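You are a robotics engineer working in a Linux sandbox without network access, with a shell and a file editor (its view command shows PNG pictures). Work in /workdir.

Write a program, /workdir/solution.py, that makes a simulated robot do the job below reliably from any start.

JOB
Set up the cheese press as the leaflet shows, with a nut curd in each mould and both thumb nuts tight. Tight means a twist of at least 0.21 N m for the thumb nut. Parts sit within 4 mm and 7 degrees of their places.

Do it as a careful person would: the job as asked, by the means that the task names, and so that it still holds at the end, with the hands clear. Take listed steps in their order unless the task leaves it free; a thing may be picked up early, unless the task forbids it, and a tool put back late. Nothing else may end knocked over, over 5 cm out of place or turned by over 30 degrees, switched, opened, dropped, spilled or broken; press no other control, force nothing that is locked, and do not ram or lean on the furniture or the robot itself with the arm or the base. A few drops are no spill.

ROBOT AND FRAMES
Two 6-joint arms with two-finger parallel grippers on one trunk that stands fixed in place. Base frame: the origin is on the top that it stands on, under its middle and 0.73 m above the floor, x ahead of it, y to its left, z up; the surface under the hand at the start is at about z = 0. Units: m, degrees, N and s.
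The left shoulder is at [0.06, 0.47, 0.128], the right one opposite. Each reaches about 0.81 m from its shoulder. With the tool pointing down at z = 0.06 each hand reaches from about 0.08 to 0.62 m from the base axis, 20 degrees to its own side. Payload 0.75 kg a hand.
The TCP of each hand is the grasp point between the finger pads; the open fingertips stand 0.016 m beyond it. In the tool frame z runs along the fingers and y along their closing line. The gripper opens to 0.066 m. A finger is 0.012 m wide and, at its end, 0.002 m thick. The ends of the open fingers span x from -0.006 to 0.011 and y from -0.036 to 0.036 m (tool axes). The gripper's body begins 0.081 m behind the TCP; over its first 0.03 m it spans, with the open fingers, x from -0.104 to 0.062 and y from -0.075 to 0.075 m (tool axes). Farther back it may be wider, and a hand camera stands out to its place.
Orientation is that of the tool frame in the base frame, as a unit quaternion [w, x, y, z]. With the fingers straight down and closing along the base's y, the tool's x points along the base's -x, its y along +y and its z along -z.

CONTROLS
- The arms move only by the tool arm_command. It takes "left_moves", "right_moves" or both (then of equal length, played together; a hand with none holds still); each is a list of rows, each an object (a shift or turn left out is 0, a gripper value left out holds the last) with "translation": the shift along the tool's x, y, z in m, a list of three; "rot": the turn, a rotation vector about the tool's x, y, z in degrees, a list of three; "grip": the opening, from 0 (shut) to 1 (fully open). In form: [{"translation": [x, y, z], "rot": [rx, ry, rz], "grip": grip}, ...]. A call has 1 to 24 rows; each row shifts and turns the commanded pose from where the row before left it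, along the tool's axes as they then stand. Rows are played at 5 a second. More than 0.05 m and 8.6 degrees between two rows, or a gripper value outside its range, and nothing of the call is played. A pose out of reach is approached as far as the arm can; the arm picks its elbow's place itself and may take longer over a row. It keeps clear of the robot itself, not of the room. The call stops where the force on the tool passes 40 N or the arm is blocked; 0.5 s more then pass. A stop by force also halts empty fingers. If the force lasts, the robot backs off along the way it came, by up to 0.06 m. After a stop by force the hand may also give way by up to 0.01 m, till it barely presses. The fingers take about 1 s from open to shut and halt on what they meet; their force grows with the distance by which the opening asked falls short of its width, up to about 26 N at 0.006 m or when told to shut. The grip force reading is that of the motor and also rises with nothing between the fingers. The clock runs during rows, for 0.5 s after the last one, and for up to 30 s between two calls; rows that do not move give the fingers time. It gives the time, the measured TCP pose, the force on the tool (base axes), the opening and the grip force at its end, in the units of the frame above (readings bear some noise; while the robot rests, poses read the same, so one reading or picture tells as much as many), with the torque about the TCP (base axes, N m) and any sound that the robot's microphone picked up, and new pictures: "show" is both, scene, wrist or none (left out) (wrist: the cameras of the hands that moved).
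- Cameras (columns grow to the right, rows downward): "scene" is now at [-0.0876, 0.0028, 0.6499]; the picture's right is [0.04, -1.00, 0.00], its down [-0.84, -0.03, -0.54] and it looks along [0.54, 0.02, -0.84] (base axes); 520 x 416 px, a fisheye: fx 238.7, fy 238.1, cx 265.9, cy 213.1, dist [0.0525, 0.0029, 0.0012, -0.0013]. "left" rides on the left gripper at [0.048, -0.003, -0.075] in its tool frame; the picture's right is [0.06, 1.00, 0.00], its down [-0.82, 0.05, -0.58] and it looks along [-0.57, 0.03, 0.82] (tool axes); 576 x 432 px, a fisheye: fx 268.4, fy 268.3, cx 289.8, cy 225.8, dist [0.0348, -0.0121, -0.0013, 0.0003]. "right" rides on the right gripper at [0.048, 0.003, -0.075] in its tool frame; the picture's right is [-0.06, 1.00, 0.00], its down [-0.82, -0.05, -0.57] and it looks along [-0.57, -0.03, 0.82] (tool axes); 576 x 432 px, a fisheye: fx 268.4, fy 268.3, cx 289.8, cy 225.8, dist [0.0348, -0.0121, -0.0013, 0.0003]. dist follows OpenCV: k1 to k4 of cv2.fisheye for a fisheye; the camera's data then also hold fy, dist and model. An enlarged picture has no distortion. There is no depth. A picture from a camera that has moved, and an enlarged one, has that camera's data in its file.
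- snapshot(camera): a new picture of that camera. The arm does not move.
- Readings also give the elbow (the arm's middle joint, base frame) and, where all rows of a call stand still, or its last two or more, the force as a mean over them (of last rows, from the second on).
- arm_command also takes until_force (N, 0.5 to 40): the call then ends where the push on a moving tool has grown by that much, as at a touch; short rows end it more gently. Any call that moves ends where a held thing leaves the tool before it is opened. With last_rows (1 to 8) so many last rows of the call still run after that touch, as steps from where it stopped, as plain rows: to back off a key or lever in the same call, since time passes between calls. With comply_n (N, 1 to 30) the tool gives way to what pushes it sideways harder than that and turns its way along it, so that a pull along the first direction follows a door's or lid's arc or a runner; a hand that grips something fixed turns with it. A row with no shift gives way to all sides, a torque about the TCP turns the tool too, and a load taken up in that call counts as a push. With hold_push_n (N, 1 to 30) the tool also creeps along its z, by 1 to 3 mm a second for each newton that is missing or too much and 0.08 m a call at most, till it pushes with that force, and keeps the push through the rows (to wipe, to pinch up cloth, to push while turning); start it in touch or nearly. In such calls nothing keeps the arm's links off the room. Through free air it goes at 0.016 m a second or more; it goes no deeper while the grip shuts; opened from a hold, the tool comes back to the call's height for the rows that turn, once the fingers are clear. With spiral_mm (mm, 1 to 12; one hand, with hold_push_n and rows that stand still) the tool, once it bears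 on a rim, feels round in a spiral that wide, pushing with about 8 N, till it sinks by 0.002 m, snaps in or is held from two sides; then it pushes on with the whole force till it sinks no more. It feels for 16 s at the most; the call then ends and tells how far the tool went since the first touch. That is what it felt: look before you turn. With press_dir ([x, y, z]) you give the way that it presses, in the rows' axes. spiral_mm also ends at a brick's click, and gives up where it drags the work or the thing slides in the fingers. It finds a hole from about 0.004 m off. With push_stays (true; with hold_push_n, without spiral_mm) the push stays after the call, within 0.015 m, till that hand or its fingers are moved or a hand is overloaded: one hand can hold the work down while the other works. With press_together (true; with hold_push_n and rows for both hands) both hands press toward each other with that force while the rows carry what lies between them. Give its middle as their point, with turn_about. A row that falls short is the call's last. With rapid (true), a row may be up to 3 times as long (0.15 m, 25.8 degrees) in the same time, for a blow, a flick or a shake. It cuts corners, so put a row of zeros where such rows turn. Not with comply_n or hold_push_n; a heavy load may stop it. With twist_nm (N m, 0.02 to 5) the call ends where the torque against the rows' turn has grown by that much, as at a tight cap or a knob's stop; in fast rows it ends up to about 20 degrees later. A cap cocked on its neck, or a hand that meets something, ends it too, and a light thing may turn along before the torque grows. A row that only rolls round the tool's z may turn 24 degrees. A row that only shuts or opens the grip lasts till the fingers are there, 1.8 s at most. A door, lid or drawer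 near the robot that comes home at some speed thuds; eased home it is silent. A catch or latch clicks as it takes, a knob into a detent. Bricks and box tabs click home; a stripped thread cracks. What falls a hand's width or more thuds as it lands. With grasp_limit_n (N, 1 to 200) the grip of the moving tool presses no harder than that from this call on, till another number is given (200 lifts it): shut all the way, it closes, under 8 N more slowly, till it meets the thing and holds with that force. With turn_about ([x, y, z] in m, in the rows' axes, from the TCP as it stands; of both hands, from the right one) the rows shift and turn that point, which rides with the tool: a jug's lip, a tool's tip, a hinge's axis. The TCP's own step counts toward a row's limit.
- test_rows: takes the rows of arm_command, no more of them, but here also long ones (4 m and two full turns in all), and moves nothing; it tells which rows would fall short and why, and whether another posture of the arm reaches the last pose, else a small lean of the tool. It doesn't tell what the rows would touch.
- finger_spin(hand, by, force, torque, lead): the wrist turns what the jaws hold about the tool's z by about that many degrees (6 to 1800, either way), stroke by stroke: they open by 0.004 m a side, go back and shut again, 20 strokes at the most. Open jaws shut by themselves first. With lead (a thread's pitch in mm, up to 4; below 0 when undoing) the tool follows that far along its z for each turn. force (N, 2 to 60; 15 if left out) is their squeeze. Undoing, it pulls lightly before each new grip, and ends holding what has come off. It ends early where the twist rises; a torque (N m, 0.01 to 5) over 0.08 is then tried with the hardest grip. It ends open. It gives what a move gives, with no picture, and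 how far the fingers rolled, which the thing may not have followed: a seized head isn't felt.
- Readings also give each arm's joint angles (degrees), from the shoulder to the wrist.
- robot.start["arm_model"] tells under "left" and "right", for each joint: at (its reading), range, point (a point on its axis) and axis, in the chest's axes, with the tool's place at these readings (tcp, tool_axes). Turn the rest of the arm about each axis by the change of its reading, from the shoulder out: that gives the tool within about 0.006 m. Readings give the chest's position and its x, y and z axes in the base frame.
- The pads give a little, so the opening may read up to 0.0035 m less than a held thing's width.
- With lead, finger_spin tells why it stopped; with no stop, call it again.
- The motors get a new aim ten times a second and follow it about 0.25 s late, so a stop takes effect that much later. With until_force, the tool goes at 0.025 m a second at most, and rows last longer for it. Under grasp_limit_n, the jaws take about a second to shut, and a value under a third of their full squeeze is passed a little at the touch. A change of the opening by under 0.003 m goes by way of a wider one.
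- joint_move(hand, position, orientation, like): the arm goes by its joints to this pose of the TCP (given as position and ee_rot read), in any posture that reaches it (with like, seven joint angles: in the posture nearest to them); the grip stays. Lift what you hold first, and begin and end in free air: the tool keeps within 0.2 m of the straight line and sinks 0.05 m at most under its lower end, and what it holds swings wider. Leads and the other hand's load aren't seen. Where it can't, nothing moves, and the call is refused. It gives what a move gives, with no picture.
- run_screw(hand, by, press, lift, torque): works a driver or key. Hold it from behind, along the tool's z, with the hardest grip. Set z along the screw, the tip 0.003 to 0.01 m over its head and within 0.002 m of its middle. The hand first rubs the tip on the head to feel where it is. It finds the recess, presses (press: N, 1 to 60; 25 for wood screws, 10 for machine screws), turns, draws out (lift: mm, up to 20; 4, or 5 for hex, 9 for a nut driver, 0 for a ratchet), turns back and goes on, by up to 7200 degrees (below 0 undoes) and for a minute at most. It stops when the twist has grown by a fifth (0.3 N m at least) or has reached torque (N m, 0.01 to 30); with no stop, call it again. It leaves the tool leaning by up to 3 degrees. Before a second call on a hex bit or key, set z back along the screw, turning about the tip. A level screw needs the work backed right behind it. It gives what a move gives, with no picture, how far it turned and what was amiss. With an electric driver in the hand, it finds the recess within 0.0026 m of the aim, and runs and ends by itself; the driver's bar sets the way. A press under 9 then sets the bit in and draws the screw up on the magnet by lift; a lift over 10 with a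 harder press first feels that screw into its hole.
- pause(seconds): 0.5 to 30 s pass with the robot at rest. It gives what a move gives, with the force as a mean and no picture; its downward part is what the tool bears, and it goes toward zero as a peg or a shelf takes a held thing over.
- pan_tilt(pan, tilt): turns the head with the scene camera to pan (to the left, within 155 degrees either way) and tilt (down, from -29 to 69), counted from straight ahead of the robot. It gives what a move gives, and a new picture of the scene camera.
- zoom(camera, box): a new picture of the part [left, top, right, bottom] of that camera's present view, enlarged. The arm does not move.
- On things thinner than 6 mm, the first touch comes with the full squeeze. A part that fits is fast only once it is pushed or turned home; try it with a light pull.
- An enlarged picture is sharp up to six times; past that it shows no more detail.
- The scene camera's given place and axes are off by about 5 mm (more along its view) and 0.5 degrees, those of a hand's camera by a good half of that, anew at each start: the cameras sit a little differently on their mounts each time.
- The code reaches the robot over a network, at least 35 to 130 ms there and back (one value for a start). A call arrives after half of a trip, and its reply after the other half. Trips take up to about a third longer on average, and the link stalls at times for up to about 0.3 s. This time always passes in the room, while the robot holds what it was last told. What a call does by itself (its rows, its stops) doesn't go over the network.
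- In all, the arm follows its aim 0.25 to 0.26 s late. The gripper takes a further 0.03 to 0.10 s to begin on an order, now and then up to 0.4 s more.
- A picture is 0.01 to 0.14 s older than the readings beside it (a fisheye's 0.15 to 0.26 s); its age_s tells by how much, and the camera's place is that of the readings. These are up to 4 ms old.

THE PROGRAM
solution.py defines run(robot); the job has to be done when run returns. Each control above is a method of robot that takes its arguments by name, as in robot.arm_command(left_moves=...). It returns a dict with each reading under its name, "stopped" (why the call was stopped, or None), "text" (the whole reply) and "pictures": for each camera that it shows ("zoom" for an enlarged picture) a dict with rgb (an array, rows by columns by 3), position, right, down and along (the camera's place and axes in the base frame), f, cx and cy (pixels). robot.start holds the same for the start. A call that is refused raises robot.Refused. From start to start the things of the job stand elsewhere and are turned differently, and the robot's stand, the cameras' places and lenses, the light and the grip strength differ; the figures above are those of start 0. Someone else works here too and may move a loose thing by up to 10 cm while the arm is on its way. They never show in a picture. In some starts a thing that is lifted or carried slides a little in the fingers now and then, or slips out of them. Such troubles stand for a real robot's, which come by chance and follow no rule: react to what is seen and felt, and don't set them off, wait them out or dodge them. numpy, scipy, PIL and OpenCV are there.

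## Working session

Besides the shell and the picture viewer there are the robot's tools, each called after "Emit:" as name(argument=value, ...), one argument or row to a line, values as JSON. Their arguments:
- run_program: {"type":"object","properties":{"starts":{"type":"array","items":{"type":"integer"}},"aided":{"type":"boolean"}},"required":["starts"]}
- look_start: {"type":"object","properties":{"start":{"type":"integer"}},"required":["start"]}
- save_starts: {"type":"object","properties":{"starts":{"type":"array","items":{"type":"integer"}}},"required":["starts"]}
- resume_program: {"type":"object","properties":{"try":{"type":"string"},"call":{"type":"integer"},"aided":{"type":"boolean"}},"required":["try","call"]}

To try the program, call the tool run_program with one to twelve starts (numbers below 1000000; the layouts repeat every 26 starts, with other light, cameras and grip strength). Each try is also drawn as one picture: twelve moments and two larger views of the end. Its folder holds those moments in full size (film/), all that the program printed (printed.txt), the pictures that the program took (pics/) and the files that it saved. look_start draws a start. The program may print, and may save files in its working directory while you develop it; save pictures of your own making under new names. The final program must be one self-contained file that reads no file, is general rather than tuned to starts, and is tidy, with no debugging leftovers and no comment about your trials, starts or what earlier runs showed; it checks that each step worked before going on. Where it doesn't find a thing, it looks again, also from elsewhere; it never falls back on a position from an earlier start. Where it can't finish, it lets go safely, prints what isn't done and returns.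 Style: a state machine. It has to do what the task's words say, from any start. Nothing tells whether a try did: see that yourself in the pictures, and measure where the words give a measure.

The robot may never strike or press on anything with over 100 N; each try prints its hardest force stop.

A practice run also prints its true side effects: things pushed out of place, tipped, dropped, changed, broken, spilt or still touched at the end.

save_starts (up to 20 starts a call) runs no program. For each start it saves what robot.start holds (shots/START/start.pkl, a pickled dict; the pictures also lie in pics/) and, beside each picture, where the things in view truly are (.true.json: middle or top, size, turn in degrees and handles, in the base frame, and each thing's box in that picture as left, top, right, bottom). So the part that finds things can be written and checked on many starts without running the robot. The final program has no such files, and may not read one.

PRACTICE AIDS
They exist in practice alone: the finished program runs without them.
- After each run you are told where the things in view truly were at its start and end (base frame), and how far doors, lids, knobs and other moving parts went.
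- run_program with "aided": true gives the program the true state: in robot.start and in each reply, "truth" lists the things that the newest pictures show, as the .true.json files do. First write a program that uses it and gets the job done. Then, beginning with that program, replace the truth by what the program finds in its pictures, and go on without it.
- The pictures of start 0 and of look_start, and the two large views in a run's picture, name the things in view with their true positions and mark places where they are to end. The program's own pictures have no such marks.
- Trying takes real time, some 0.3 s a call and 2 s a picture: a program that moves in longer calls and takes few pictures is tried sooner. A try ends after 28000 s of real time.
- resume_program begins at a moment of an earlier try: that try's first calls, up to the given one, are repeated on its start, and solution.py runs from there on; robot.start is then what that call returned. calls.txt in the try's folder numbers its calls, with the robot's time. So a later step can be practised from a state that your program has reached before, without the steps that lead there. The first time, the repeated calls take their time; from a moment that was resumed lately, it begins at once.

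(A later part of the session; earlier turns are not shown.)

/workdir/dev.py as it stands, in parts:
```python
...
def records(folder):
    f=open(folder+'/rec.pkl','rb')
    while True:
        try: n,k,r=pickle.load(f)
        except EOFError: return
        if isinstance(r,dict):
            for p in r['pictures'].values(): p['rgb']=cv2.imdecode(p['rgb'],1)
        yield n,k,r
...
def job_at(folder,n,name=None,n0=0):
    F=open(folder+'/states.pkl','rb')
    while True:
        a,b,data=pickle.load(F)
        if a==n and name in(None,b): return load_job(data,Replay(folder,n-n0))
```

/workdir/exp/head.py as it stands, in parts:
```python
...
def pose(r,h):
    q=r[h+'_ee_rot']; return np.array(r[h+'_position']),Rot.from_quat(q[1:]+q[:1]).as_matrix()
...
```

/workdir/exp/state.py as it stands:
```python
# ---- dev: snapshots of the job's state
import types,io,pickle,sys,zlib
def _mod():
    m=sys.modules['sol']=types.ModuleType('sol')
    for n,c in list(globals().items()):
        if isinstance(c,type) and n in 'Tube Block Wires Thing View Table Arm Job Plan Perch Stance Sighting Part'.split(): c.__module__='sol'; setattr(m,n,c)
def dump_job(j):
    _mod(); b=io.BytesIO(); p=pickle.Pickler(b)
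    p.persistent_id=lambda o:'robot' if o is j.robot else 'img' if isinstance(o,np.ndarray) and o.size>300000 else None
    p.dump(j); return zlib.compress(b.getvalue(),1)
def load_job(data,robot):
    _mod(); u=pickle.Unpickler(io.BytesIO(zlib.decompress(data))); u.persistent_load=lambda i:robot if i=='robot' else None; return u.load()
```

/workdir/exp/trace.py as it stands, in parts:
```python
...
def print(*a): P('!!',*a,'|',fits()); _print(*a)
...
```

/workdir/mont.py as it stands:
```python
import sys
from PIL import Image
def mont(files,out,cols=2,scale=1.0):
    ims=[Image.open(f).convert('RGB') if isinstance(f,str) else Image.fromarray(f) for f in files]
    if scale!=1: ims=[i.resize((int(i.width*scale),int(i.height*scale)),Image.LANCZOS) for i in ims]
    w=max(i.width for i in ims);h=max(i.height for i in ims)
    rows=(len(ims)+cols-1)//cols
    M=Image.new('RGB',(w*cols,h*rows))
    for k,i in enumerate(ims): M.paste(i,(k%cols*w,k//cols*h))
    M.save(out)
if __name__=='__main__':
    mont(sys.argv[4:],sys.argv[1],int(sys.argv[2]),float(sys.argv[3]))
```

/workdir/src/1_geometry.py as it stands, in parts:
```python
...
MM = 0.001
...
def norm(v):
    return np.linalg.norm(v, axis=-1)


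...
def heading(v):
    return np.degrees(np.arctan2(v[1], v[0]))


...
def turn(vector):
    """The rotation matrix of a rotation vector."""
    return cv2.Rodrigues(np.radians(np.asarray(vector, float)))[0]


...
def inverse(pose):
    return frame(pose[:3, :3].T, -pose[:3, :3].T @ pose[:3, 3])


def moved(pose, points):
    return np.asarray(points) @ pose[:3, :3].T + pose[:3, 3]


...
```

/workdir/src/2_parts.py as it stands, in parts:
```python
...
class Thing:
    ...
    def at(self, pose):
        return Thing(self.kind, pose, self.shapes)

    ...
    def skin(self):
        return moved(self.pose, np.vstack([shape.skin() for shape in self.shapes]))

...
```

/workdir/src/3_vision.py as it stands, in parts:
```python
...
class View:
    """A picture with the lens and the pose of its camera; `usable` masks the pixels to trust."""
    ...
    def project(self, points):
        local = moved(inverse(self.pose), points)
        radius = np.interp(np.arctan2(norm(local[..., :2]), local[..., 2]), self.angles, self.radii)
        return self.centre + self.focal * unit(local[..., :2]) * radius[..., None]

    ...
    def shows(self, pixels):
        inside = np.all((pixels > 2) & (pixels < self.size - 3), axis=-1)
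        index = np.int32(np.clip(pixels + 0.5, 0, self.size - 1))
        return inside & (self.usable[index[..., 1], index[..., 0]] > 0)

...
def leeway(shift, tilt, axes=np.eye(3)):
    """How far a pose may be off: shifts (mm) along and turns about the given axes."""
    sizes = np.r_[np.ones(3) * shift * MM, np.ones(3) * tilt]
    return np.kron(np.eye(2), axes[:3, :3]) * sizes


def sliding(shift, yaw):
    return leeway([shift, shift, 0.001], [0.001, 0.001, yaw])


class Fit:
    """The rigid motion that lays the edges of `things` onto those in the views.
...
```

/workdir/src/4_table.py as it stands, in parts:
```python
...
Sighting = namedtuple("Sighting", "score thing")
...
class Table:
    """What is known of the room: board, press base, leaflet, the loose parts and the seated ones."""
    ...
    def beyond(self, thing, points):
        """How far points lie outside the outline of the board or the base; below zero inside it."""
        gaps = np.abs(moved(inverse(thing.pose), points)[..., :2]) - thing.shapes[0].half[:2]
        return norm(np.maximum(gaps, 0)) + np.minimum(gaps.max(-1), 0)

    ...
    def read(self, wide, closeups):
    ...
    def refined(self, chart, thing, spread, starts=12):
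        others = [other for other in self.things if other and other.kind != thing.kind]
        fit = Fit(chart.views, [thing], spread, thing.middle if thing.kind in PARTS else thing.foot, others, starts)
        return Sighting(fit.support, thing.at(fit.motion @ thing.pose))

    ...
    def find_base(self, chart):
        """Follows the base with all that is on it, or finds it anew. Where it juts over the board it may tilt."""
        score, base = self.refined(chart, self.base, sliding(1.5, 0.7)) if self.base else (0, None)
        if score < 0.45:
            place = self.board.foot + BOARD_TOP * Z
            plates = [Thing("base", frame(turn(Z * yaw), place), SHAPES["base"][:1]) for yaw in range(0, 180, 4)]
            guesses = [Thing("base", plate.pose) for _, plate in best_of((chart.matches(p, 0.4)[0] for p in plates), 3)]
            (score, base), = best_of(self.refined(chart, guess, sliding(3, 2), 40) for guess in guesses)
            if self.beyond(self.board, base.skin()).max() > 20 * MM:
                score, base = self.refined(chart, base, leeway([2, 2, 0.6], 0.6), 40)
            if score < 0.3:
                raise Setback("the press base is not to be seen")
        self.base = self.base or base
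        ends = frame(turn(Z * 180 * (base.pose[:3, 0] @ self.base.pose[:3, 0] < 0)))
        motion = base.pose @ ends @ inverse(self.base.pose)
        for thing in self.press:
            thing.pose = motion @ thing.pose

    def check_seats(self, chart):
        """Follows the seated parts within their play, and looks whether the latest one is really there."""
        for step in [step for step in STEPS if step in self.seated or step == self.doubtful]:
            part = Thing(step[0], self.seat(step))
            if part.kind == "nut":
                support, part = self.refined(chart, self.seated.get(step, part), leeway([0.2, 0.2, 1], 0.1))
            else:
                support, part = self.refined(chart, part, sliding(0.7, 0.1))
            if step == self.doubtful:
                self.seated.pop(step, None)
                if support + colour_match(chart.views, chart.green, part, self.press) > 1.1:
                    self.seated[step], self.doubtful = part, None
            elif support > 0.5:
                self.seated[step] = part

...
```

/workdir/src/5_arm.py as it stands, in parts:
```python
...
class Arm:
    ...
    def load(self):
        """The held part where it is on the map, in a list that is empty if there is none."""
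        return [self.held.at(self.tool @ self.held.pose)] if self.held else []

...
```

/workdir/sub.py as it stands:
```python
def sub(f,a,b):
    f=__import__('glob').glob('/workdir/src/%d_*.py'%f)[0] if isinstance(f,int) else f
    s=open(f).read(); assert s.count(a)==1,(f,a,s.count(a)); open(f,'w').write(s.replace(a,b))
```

```bash
cd /workdir && seg(){ sed -n "/^\[$2 .*align/,/release/p" runs/$1/log.txt | cut -c1-${3:-130} | sed 's/  */ /g'; }; seg 024_start28 72; seg 024_start29 896
```

```text
[72 92s] align
 meas 73 rel [ 1. 3. 24.7] tilt [-0.8 0.1] miss 3.2 held [ 3.3 -0.1 17.8] all:0.83/330[1.5,0.5,-0.3] disc:0.83/94[0.,0.1,0.1
 align rel [-0.9 1.1 19.9] tilt [ 0. -0.] F [0.6, -2.3, 1.9]
 align rel [ 0. 0.1 15.5] tilt [ 0. -0.] F [0.6, -1.6, 3.2]
 align rel [-0.3 -0.1 12.2] tilt [0. 0.] F [1.6, -1.9, 2.2]
 align rel [1.4 0.7 7.1] tilt [-0.2 -0.1] F [-0.8, 1.5, 1.6]
 meas 78 rel [1.6 1.2 6.1] tilt [-0.2 -0.4] miss 2.0 held [ 3.4 -0.1 17.7] all:0.82/313[0.,-0.1,0.5] disc:0.80/94[0.1,0.1,0.1] p
 meas 80 rel [-0. -2.2 23.4] tilt [-0. 0.2] miss 2.2 held [ 3.4 -0.1 17.7] all:0.81/345[0.2,0.2,-0.1] disc:0.82/94[-0.,-0.,0.
 align rel [-0. -0.9 20.8] tilt [-0.1 0.1] F [1.0, -1.7, 3.6]
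 align rel [-0.1 -0.8 18. ] tilt [-0.1 0.1] F [1.8, -2.1, 2.3]
 align rel [ 0.2 -0.6 13.9] tilt [-0.1 0.1] F [1.7, -2.1, 2.0]
 align rel [0.6 0.9 8.1] tilt [-0. -0.1] F [2.0, -2.8, 2.1]
 meas 85 rel [0.9 1.2 7.3] tilt [ 0.2 -0.4] miss 1.5 held [ 3.4 -0.1 17.7] all:0.82/317[-0.2,-0.1,0.,] disc:0.80/94[0.,0.,0.] pr
 meas 87 rel [ 2.5 1.6 22.1] tilt [0.1 0.1] miss 3.0 held [ 3.4 -0.1 17.7] all:0.81/333[0.1,-0.,-0.,] disc:0.81/94[-0.,-0.,0.] 
 align rel [ 2.2 1.6 15.8] tilt [-0.4 -0.2] F [-5.0, 9.4, -1.6]
 align rel [ 0.5 0.9 10.9] tilt [-0.5 -0.3] F [-4.3, 10.5, -0.7]
 meas 90 rel [ 0.5 0.8 10.7] tilt [-0.5 -0.4] miss 0.9 held [ 3.5 -0.1 17.6] all:0.82/325[0.,0.1,0.2] disc:0.80/94[0.,0.,0.] pr
[90 109s] lower
 lower rel [ 0.3 0.8 10.4] tilt [-0.5 -0.4] F [-3.2, 7.3, 1.0]
 lower rel [-0.3 0.3 9.8] tilt [-0.4 -0.2] F [-1.7, 5.1, 0.7]
 lower rel [-1.3 -0.1 8.1] tilt [-0.2 -0.2] F [-0.5, 1.5, 2.0]
 lower rel [-1.6 -0.2 7.4] tilt [-0.2 -0.2] F [-0.4, 2.9, 5.0]
 lower rel [-1.5 -0.2 7.2] tilt [-0.2 -0.2] F [0.5, 1.6, 6.7]
 lower rel [-1.6 -0.3 6.9] tilt [-0.2 -0.2] F [0.2, 0.9, 10.0]
[97 118s] align
 meas 98 rel [-1.6 -0.2 19.5] tilt [-1.4 1.2] miss 1.6 held [ 3.6 -0.1 17.7] all:0.81/337[0.,,0.1,-0.1] disc:0.80/93[0.,-0.,-0.
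 align rel [-1.8 1.8 12.8] tilt [-0.6 -0.1] F [2.1, -5.9, 2.2]
 align rel [ 0.5 -0.4 4.9] tilt [-0.4 -0.2] F [3.4, -5.6, 1.1]
 meas 101 rel [ 0.5 -0.2 5. ] tilt [-0.7 -0.2] miss 0.5 held [ 3.7 -0.1 17.6] all:0.85/310[0.4,0.,0.1] disc:0.83/93[0.,0.,0.1] 
[101 120s] lower
 lower rel [ 0.5 -0.2 3.9] tilt [-0.6 -0.3] F [2.3, -5.1, 1.9]
 lower rel [ 0.5 -0.2 2.9] tilt [-0.6 -0.2] F [1.5, -5.7, 2.2]
 lower rel [ 0.5 -0.2 2.6] tilt [-0.6 -0.2] F [0.2, 0.5, 2.2]
 lower rel [ 0.5 -0.3 1.2] tilt [-0.6 -0.2] F [0.5, -2.0, 3.1]
[105 125s] release
[896 1024s] align
 meas 897 rel [-0.3 0.2 26.9] tilt [1.2 2. ] miss 0.3 held [ 1.7 -0.1 20. ] all:0.75/330[-0.2,0.,-0.3] nut:0.59/74[0.1,0.,-0.1]
 align rel [ 0.5 0.7 11.6] tilt [1. 1.2] F [5.3, 8.3, 3.9]
 meas 899 rel [ 0.5 0.4 11.5] tilt [1.1 1.2] miss 0.6 held [ 1.8 -0.1 19.9] all:0.74/310[-0.4,0.3,-0.,] nut:0.61/73[-0.,-0.,0.]
[899 1026s] lower
 lower rel [ 0.6 0.3 11.4] tilt [0.8 0.9] F [5.9, 9.9, 5.8]
 lower rel [ 0.6 0.3 11.4] tilt [0.8 0.8] F [4.3, 7.2, 7.2]
 lower rel [ 0.6 0.4 11.4] tilt [0.6 0.5] F [5.6, 8.2, 8.3]
 lower rel [ 0.7 0.4 11.3] tilt [0.4 0.4] F [5.4, 7.4, 8.4]
[904 1032s] align
 meas 905 rel [ 0.2 -1.1 35.5] tilt [-0.6 -0.7] miss 1.1 held [ 1.8 -0.2 19.8] all:0.75/326[-0.2,-0.,-0.4] nut:0.55/73[0.1,-0.,,
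 align rel [-0.6 -1.8 32.3] tilt [-0.1 -0.2] F [-5.3, -7.4, -3.6]
 align rel [-0.3 -1.8 30.5] tilt [ 0.1 -0.1] F [-3.3, -4.7, -0.4]
 align rel [ 0.9 -0.4 29.7] tilt [-0.2 -0.3] F [-0.6, -0.2, 1.9]
 align rel [ 0.5 0.6 28.6] tilt [-0.3 -0.3] F [1.1, 1.6, 2.9]
 align rel [ 0.2 0.5 25.7] tilt [-0. -0.1] F [0.8, -0.1, 2.7]
 align rel [ 0. 0.8 23.7] tilt [ 0.1 -0.1] F [1.8, 1.6, 3.0]
 align rel [ 0. 0.8 20.1] tilt [ 0.1 -0.1] F [1.4, 2.2, 3.5]
 align rel [-0.4 -0.1 15.1] tilt [0.1 0.1] F [1.3, 3.0, 2.4]
 align rel [-0.7 -0.1 12.6] tilt [0.2 0.1] F [2.2, 3.3, 3.8]
 meas 915 rel [-0.8 -0.2 12.2] tilt [-0.1 -0.2] miss 0.8 held [ 1.9 -0.1 19.8] all:0.75/308[0.1,0.1,0.2] nut:0.62/74[-0.1,-0.1,0
 meas 917 rel [ 0.3 -0.7 28. ] tilt [0.1 0.9] miss 0.8 held [ 2. -0.1 19.7] all:0.73/326[-0.3,0.,,0.1] nut:0.60/73[-0.,-0.,,0.1
 align rel [-0.3 0.6 17.5] tilt [0.3 0.5] F [3.8, 4.8, 3.6]
 align rel [-0.1 1.5 11.6] tilt [0.3 0. ] F [2.6, 5.2, 2.9]
 meas 920 rel [-0.6 1.3 11.5] tilt [ 0.1 -0. ] miss 1.4 held [ 2.2 -0.1 19.6] all:0.77/305[0.,,0.1,-0.,] nut:0.63/73[-0.1,-0.1,
 meas 922 rel [ 0.1 -0.4 31.2] tilt [-0.2 -0.2] miss 0.4 held [ 2.2 -0.2 19.6] all:0.73/322[-0.1,-0.,-0.5] nut:0.56/72[0.1,-0.,,
 align rel [ 0.3 -0.1 28.7] tilt [-0.1 -0. ] F [2.3, 2.3, 2.8]
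 align rel [ 0.1 -0.1 25.5] tilt [-0.1 -0. ] F [1.7, 3.3, 2.8]
 align rel [ 0. -0.3 22. ] tilt [-0.1 -0. ] F [2.1, 3.2, 2.9]
 align rel [ 0.7 0.3 20.6] tilt [-0.3 -0.3] F [0.8, 2.6, 3.6]
 align rel [ 0.6 0.2 18. ] tilt [0. 0.] F [-0.6, -0.7, 1.4]
 align rel [ 0.1 -0.2 15.1] tilt [0.1 0.1] F [1.3, 2.3, 3.7]
 align rel [-0.2 -0.7 12.8] tilt [0.2 0.2] F [1.8, 2.0, 3.5]
 meas 930 rel [-0.2 -0.4 12.3] tilt [0. 0.1] miss 0.4 held [ 2. -0.1 19.7] all:0.75/302[-0.2,-0.,,0.1] nut:0.60/73[-0.1,0.2,-0
[930 1055s] lower
 lower rel [-0.1 -0.1 11.7] tilt [-0.1 -0.1] F [2.5, 4.4, 13.2]
 lower rel [ 0.1 0. 11.8] tilt [-0.2 -0.1] F [3.3, 3.1, 15.1]
 lower rel [ 0.4 0.3 11.7] tilt [-0.4 -0.4] F [3.0, 3.7, 15.1]
 lower rel [ 0.5 0.5 11.6] tilt [-0.5 -0.4] F [2.7, 3.0, 14.9]
[935 1062s] align
 meas 936 rel [ 0. 0.7 25.4] tilt [-0.2 -0.5] miss 0.7 held [ 2. -0.2 19.7] all:0.73/322[-0.1,0.3,-0.,] nut:0.62/73[0.1,-0.,-
 align rel [ 0.3 0. 21.8] tilt [-0.2 -0.1] F [0.3, 0.2, 1.2]
 align rel [ 0.1 -0.1 19.2] tilt [-0.1 -0. ] F [1.1, 1.9, 3.1]
 align rel [-0.6 -0.6 14.5] tilt [0.1 0.2] F [1.0, 0.4, 2.3]
 meas 940 rel [-0.9 -0.8 14.3] tilt [0.2 0.4] miss 1.2 held [ 2. -0.1 19.7] all:0.76/306[0.2,0.2,0.2] nut:0.62/73[-0.1,-0.,,0.,
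 meas 942 rel [-1.1 0.5 26.8] tilt [0.4 0.2] miss 1.2 held [ 2.1 -0.2 19.6] all:0.73/325[-0.3,-0.2,-0.1] nut:0.60/73[0.1,-0.1,0
 align rel [-0.9 0.9 22.5] tilt [0.3 0.3] F [2.6, 2.7, 3.4]
 align rel [ 0.6 1.1 18.5] tilt [0.1 0.1] F [1.2, 2.9, 3.6]
 align rel [-0. 0.4 13. ] tilt [0.1 0.1] F [2.2, 2.6, 2.3]
 meas 946 rel [-0.2 0.4 13.2] tilt [-0.3 -0.7] miss 0.4 held [ 2.1 -0.1 19.6] all:0.76/303[0.,,0.1,-0.3] nut:0.64/73[-0.1,-0.,-
[946 1070s] lower
 lower rel [-0.4 0.2 11.8] tilt [-0.2 -0.6] F [3.2, 3.7, 8.6]
 lower rel [ 0.1 0.9 11.2] tilt [-0.3 -0.9] F [3.0, 5.6, 8.7]
 lower rel [ 0.2 1.4 10.7] tilt [-0.4 -1. ] F [1.2, 6.8, 6.7]
 lower rel [-0. 1.6 8.3] tilt [-0.4 -1. ] F [0.6, 2.3, 4.0]
 lower rel [0.3 1.7 7.2] tilt [-0.4 -1.2] F [1.1, 2.3, 3.5]
 lower rel [-0.2 1.6 3.2] tilt [-0.4 -1.2] F [2.9, 5.4, 3.9]
 lower rel [-0.2 1.7 2.9] tilt [-0.4 -1.2] F [0.6, 1.4, 4.6]
 lower rel [ 0. 1.8 -0.8] tilt [-0.4 -1.2] F [2.0, 3.4, 6.9]
[954 1078s] release
```

```bash
cd /workdir && cat > exp/t4.py <<'E'
exec(open('dev.py').read())
import json
for f in sorted(glob.glob('shots/*/pics/*scene*.true.json')+glob.glob('shots/*/*scene*.true.json')):
    T=json.load(open(f)); T=T if isinstance(T,list) else T.get('things')
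    print(f.split('/')[1],[(t['centre'],t['yaw'],t['tilt']) for t in T if t['name'].split()[-1] in('base','board')])
F=open('runs/024_start29/states.pkl','rb'); last=None
while True:
    try: a,b,data=pickle.load(F)
    except EOFError: break
    if b in('reach','perch'):
        j=load_job(data,None); B=j.table.base; print(a,B.foot*1000,'%.2f'%heading(B.pose[:3,0]),np.degrees(B.pose[2,:2]))
E
python3 exp/t4.py
```

```text
0 [([0.244, -0.188, 0.083], -100.0, 0), ([0.342, -0.102, 0.005], -91.0, 0)]
1 [([0.347, -0.128, 0.083], 90.0, 0), ([0.35, -0.11, 0.005], -90.0, 0)]
10 [([0.305, -0.01, 0.083], -90.0, 0), ([0.35, -0.01, 0.005], -90.0, 0)]
11 [([0.305, 0.04, 0.083], -90.0, 0), ([0.35, 0.04, 0.005], -90.0, 0)]
12 [([0.305, -0.11, 0.083], -90.0, 0), ([0.35, -0.11, 0.005], -90.0, 0)]
2 [([0.298, -0.059, 0.083], -91.0, 0), ([0.343, -0.06, 0.005], -91.0, 0)]
3 [([0.238, -0.126, 0.082], -170.0, 1), ([0.35, -0.01, 0.005], -90.0, 0)]
4 [([0.305, -0.06, 0.083], -90.0, 0), ([0.35, -0.06, 0.005], -90.0, 0)]
5 [([0.305, -0.01, 0.083], -90.0, 0), ([0.35, -0.01, 0.005], -90.0, 0)]
6 [([0.283, 0.055, 0.083], -80.0, 0)]
7 [([0.293, -0.146, 0.083], 41.0, 0), ([0.35, -0.11, 0.005], -90.0, 0)]
8 [([0.303, 0.033, 0.083], -90.0, 0), ([0.348, 0.032, 0.005], -90.0, 0)]
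9 [([0.252, 0.073, 0.082], 173.0, 1), ([0.35, -0.01, 0.005], -90.0, 0)]
13 [ 245.65 -123.51    8.62] 9.45 [0.39 0.54]
62 [ 245.82 -123.42    8.62] 9.41 [0.39 0.54]
99 [ 245.79 -123.44    8.62] 9.41 [0.39 0.54]
141 [ 245.91 -123.59    8.62] 9.38 [0.39 0.54]
175 [ 245.88 -123.57    8.62] 9.37 [0.39 0.54]
217 [ 245.95 -123.65    8.62] 9.37 [0.39 0.54]
257 [ 245.95 -123.66    8.62] 9.36 [0.39 0.54]
294 [ 245.93 -123.61    8.62] 9.37 [0.39 0.54]
335 [ 245.91 -123.61    8.62] 9.38 [0.39 0.54]
421 [ 245.92 -123.64    8.62] 9.36 [0.39 0.54]
465 [ 245.91 -123.61    8.62] 9.37 [0.39 0.54]
502 [ 245.94 -123.65    8.62] 9.36 [0.39 0.54]
669 [ 245.93 -123.61    8.62] 9.35 [0.39 0.54]
714 [ 245.94 -123.74    8.62] 9.35 [0.39 0.54]
779 [ 245.98 -123.88    8.62] 9.27 [0.39 0.54]
827 [ 245.92 -123.9     8.62] 9.42 [0.39 0.54]
847 [ 245.92 -123.95    8.62] 9.36 [0.39 0.54]
882 [ 245.89 -123.92    8.62] 9.38 [0.39 0.54]
967 [ 246.1  -124.07    8.62] 9.22 [0.39 0.54]
1014 [ 245.92 -124.63    8.62] 9.45 [0.39 0.54]
1098 [ 248.45 -126.71    8.62] 7.59 [0.39 0.54]
```

View /workdir/runs/024_start29/film.png

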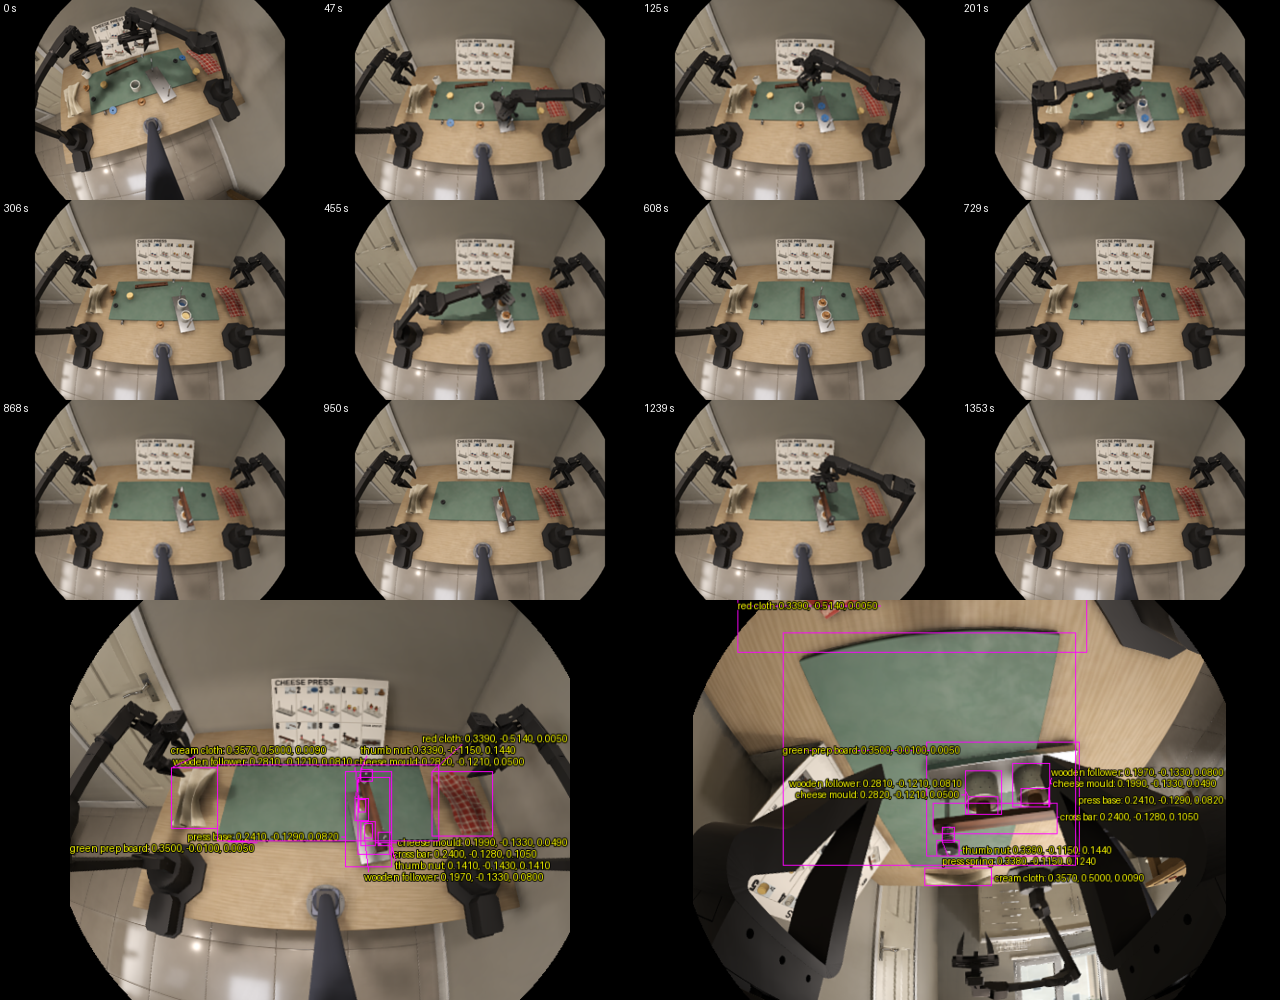

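```bash
cd /workdir && cat > exp/t5.py <<'E'
exec(open('dev.py').read())
# lowest, closest views of the base from a hand camera
best=[]
for d in ['runs/024_start29','runs/024_start28']:
    B=job_at(d,13,'reach').table.base
    for i,(n,k,r) in enumerate(records(d)):
        if n=='snapshot':
            v=View(r['pictures'][k['camera']]); e=v.eye-B.foot; el=np.degrees(np.arctan2(e[2],norm(e[:2]))); px=v.project(B.foot)
            if v.shows(px) and norm(px-v.centre)<230: best.append((el,d,i,px,v.image))
            best=sorted(best,key=lambda b:b[0])[:40]
ims=[]
for el,d,i,px,im in best[::7]:
    print(el,d,i,px); x,y=np.int32(np.clip(px,[80,60],[496,372])); ims.append(cv2.resize(np.uint8(im[y-60:y+60,x-80:x+80]),None,fx=2.6,fy=2.6,interpolation=cv2.INTER_CUBIC))
mont(ims,'v/a.png',3,1)
E
python3 exp/t5.py
```

```text
9.961226370450374 runs/024_start29 150 [302.52 382.86]
12.46576247743046 runs/024_start29 153 [301.83 370.75]
14.548104575837506 runs/024_start29 144 [297.53 356.53]
15.828318554933341 runs/024_start29 226 [326.07 365.69]
17.267260087963738 runs/024_start29 68 [164.53 408.87]
18.604467055485095 runs/024_start28 20 [410.76 387.26]
```

View /workdir/v/a.png

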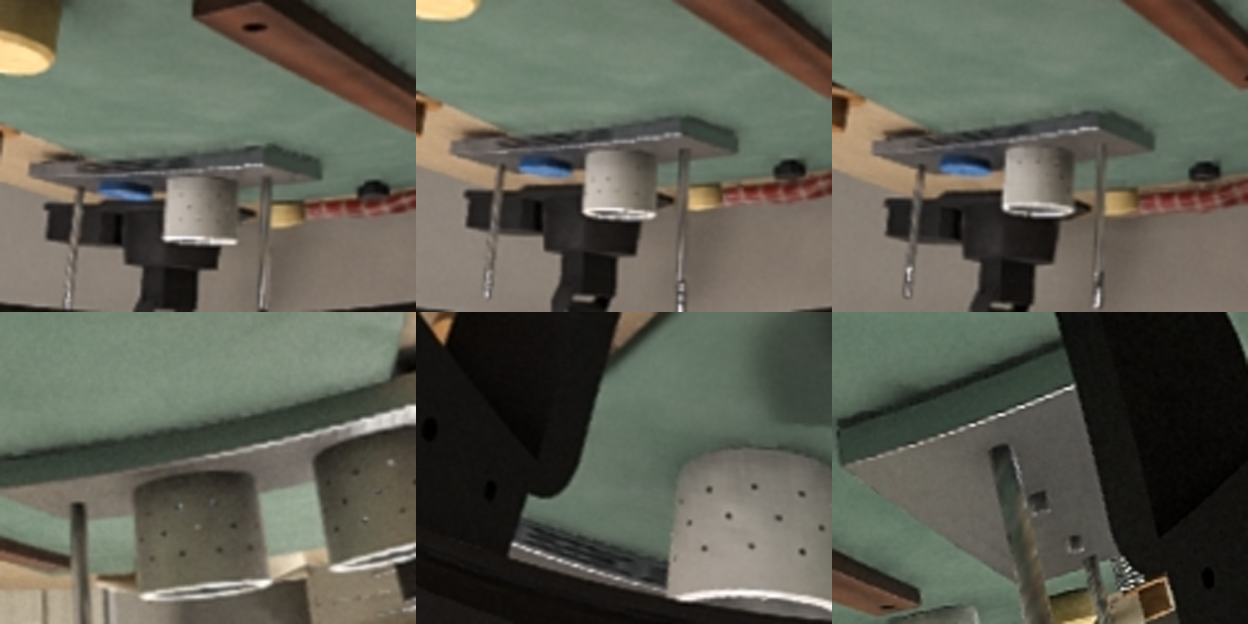

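```bash
cd /workdir && python3 - <<'E'
from sub import sub
sub(4,'''            if self.beyond(self.board, base.skin()).max() > 20 * MM:
                score, base = self.refined(chart, base, leeway([2, 2, 0.6], 0.6), 40)
''','''            if self.beyond(self.board, base.skin()).max() > 10 * MM:
                score, base = self.dipped(chart, base)
''')
sub(4,'''Follows the base with all that is on it, or finds it anew. Where it juts over the board it may tilt."""''','''Follows the base with all that is on it, or finds it anew."""''')
sub(4,'''    def check_seats(self, chart):''','''    def dipped(self, chart, base):
        """Fits a base that juts over an edge of the board: it may dip toward that edge, about its far side."""
        points = moved(inverse(self.board.pose), base.skin())
        out = max((X, Y, -X, -Y), key=lambda side: (points @ side).max() - abs(side @ self.board.shapes[0].half))
        out = self.board.pose[:3, :3] @ out
        hinge = base.foot + out * (((base.skin() - base.foot) @ out).min() + 20 * MM)
        fit = Fit(chart.views, [base], leeway([2, 2, 0.1], [0.05, 1, 0.6], turn(Z * heading(out))), hinge, starts=60)
        return Sighting(fit.support, base.at(fit.motion @ base.pose))

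    def check_seats(self, chart):''')
E
cat > exp/t6.py <<'E'
exec(open('dev.py').read())
for d in ['021_start29','024_start29','021_start35','021_start33','021_start26']:
    R=list(itertools.islice(records('runs/'+d),14))
    wide=View([r for n,k,r in R if n=='pan_tilt'][0]['pictures']['scene'],'scene'); V=[View(r['pictures']['zoom']) for n,k,r in R if n=='zoom'][:8]
    T=Table(None); T.find_loose=lambda *a:None; T.read(wide,V); B=T.base
    print(d,len(V),B.foot*1000,'%.2f'%heading(B.pose[:3,0]),np.degrees(B.pose[2,:2]),T.beyond(T.board,B.skin()).max(),Fit(V,[B],sliding(.01,.001),B.foot).support)
E
python3 exp/t6.py
```

```text
021_start29 8 [ 244.79 -123.57    8.17] 9.30 [0.88 0.03] 0.08106784809099746 0.6721370181267328
024_start29 8 [ 245.86 -123.86    8.34] 9.44 [0.78 0.  ] 0.08110226872194576 0.6873207794502613
021_start35 8 [248.22  76.39   8.27] 172.65 [-0.85 -0.17] 0.06568186172394011 0.6775723815707685
021_start33 8 [ 296.95 -142.82    9.66] 40.70 [ 0.15 -0.11] 0.02045562832544265 0.7417364469013517
021_start26 8 [ 246.94 -197.88   10.  ] 79.97 [-0.  0.] -0.001449872815976777 0.7403596011564777
```

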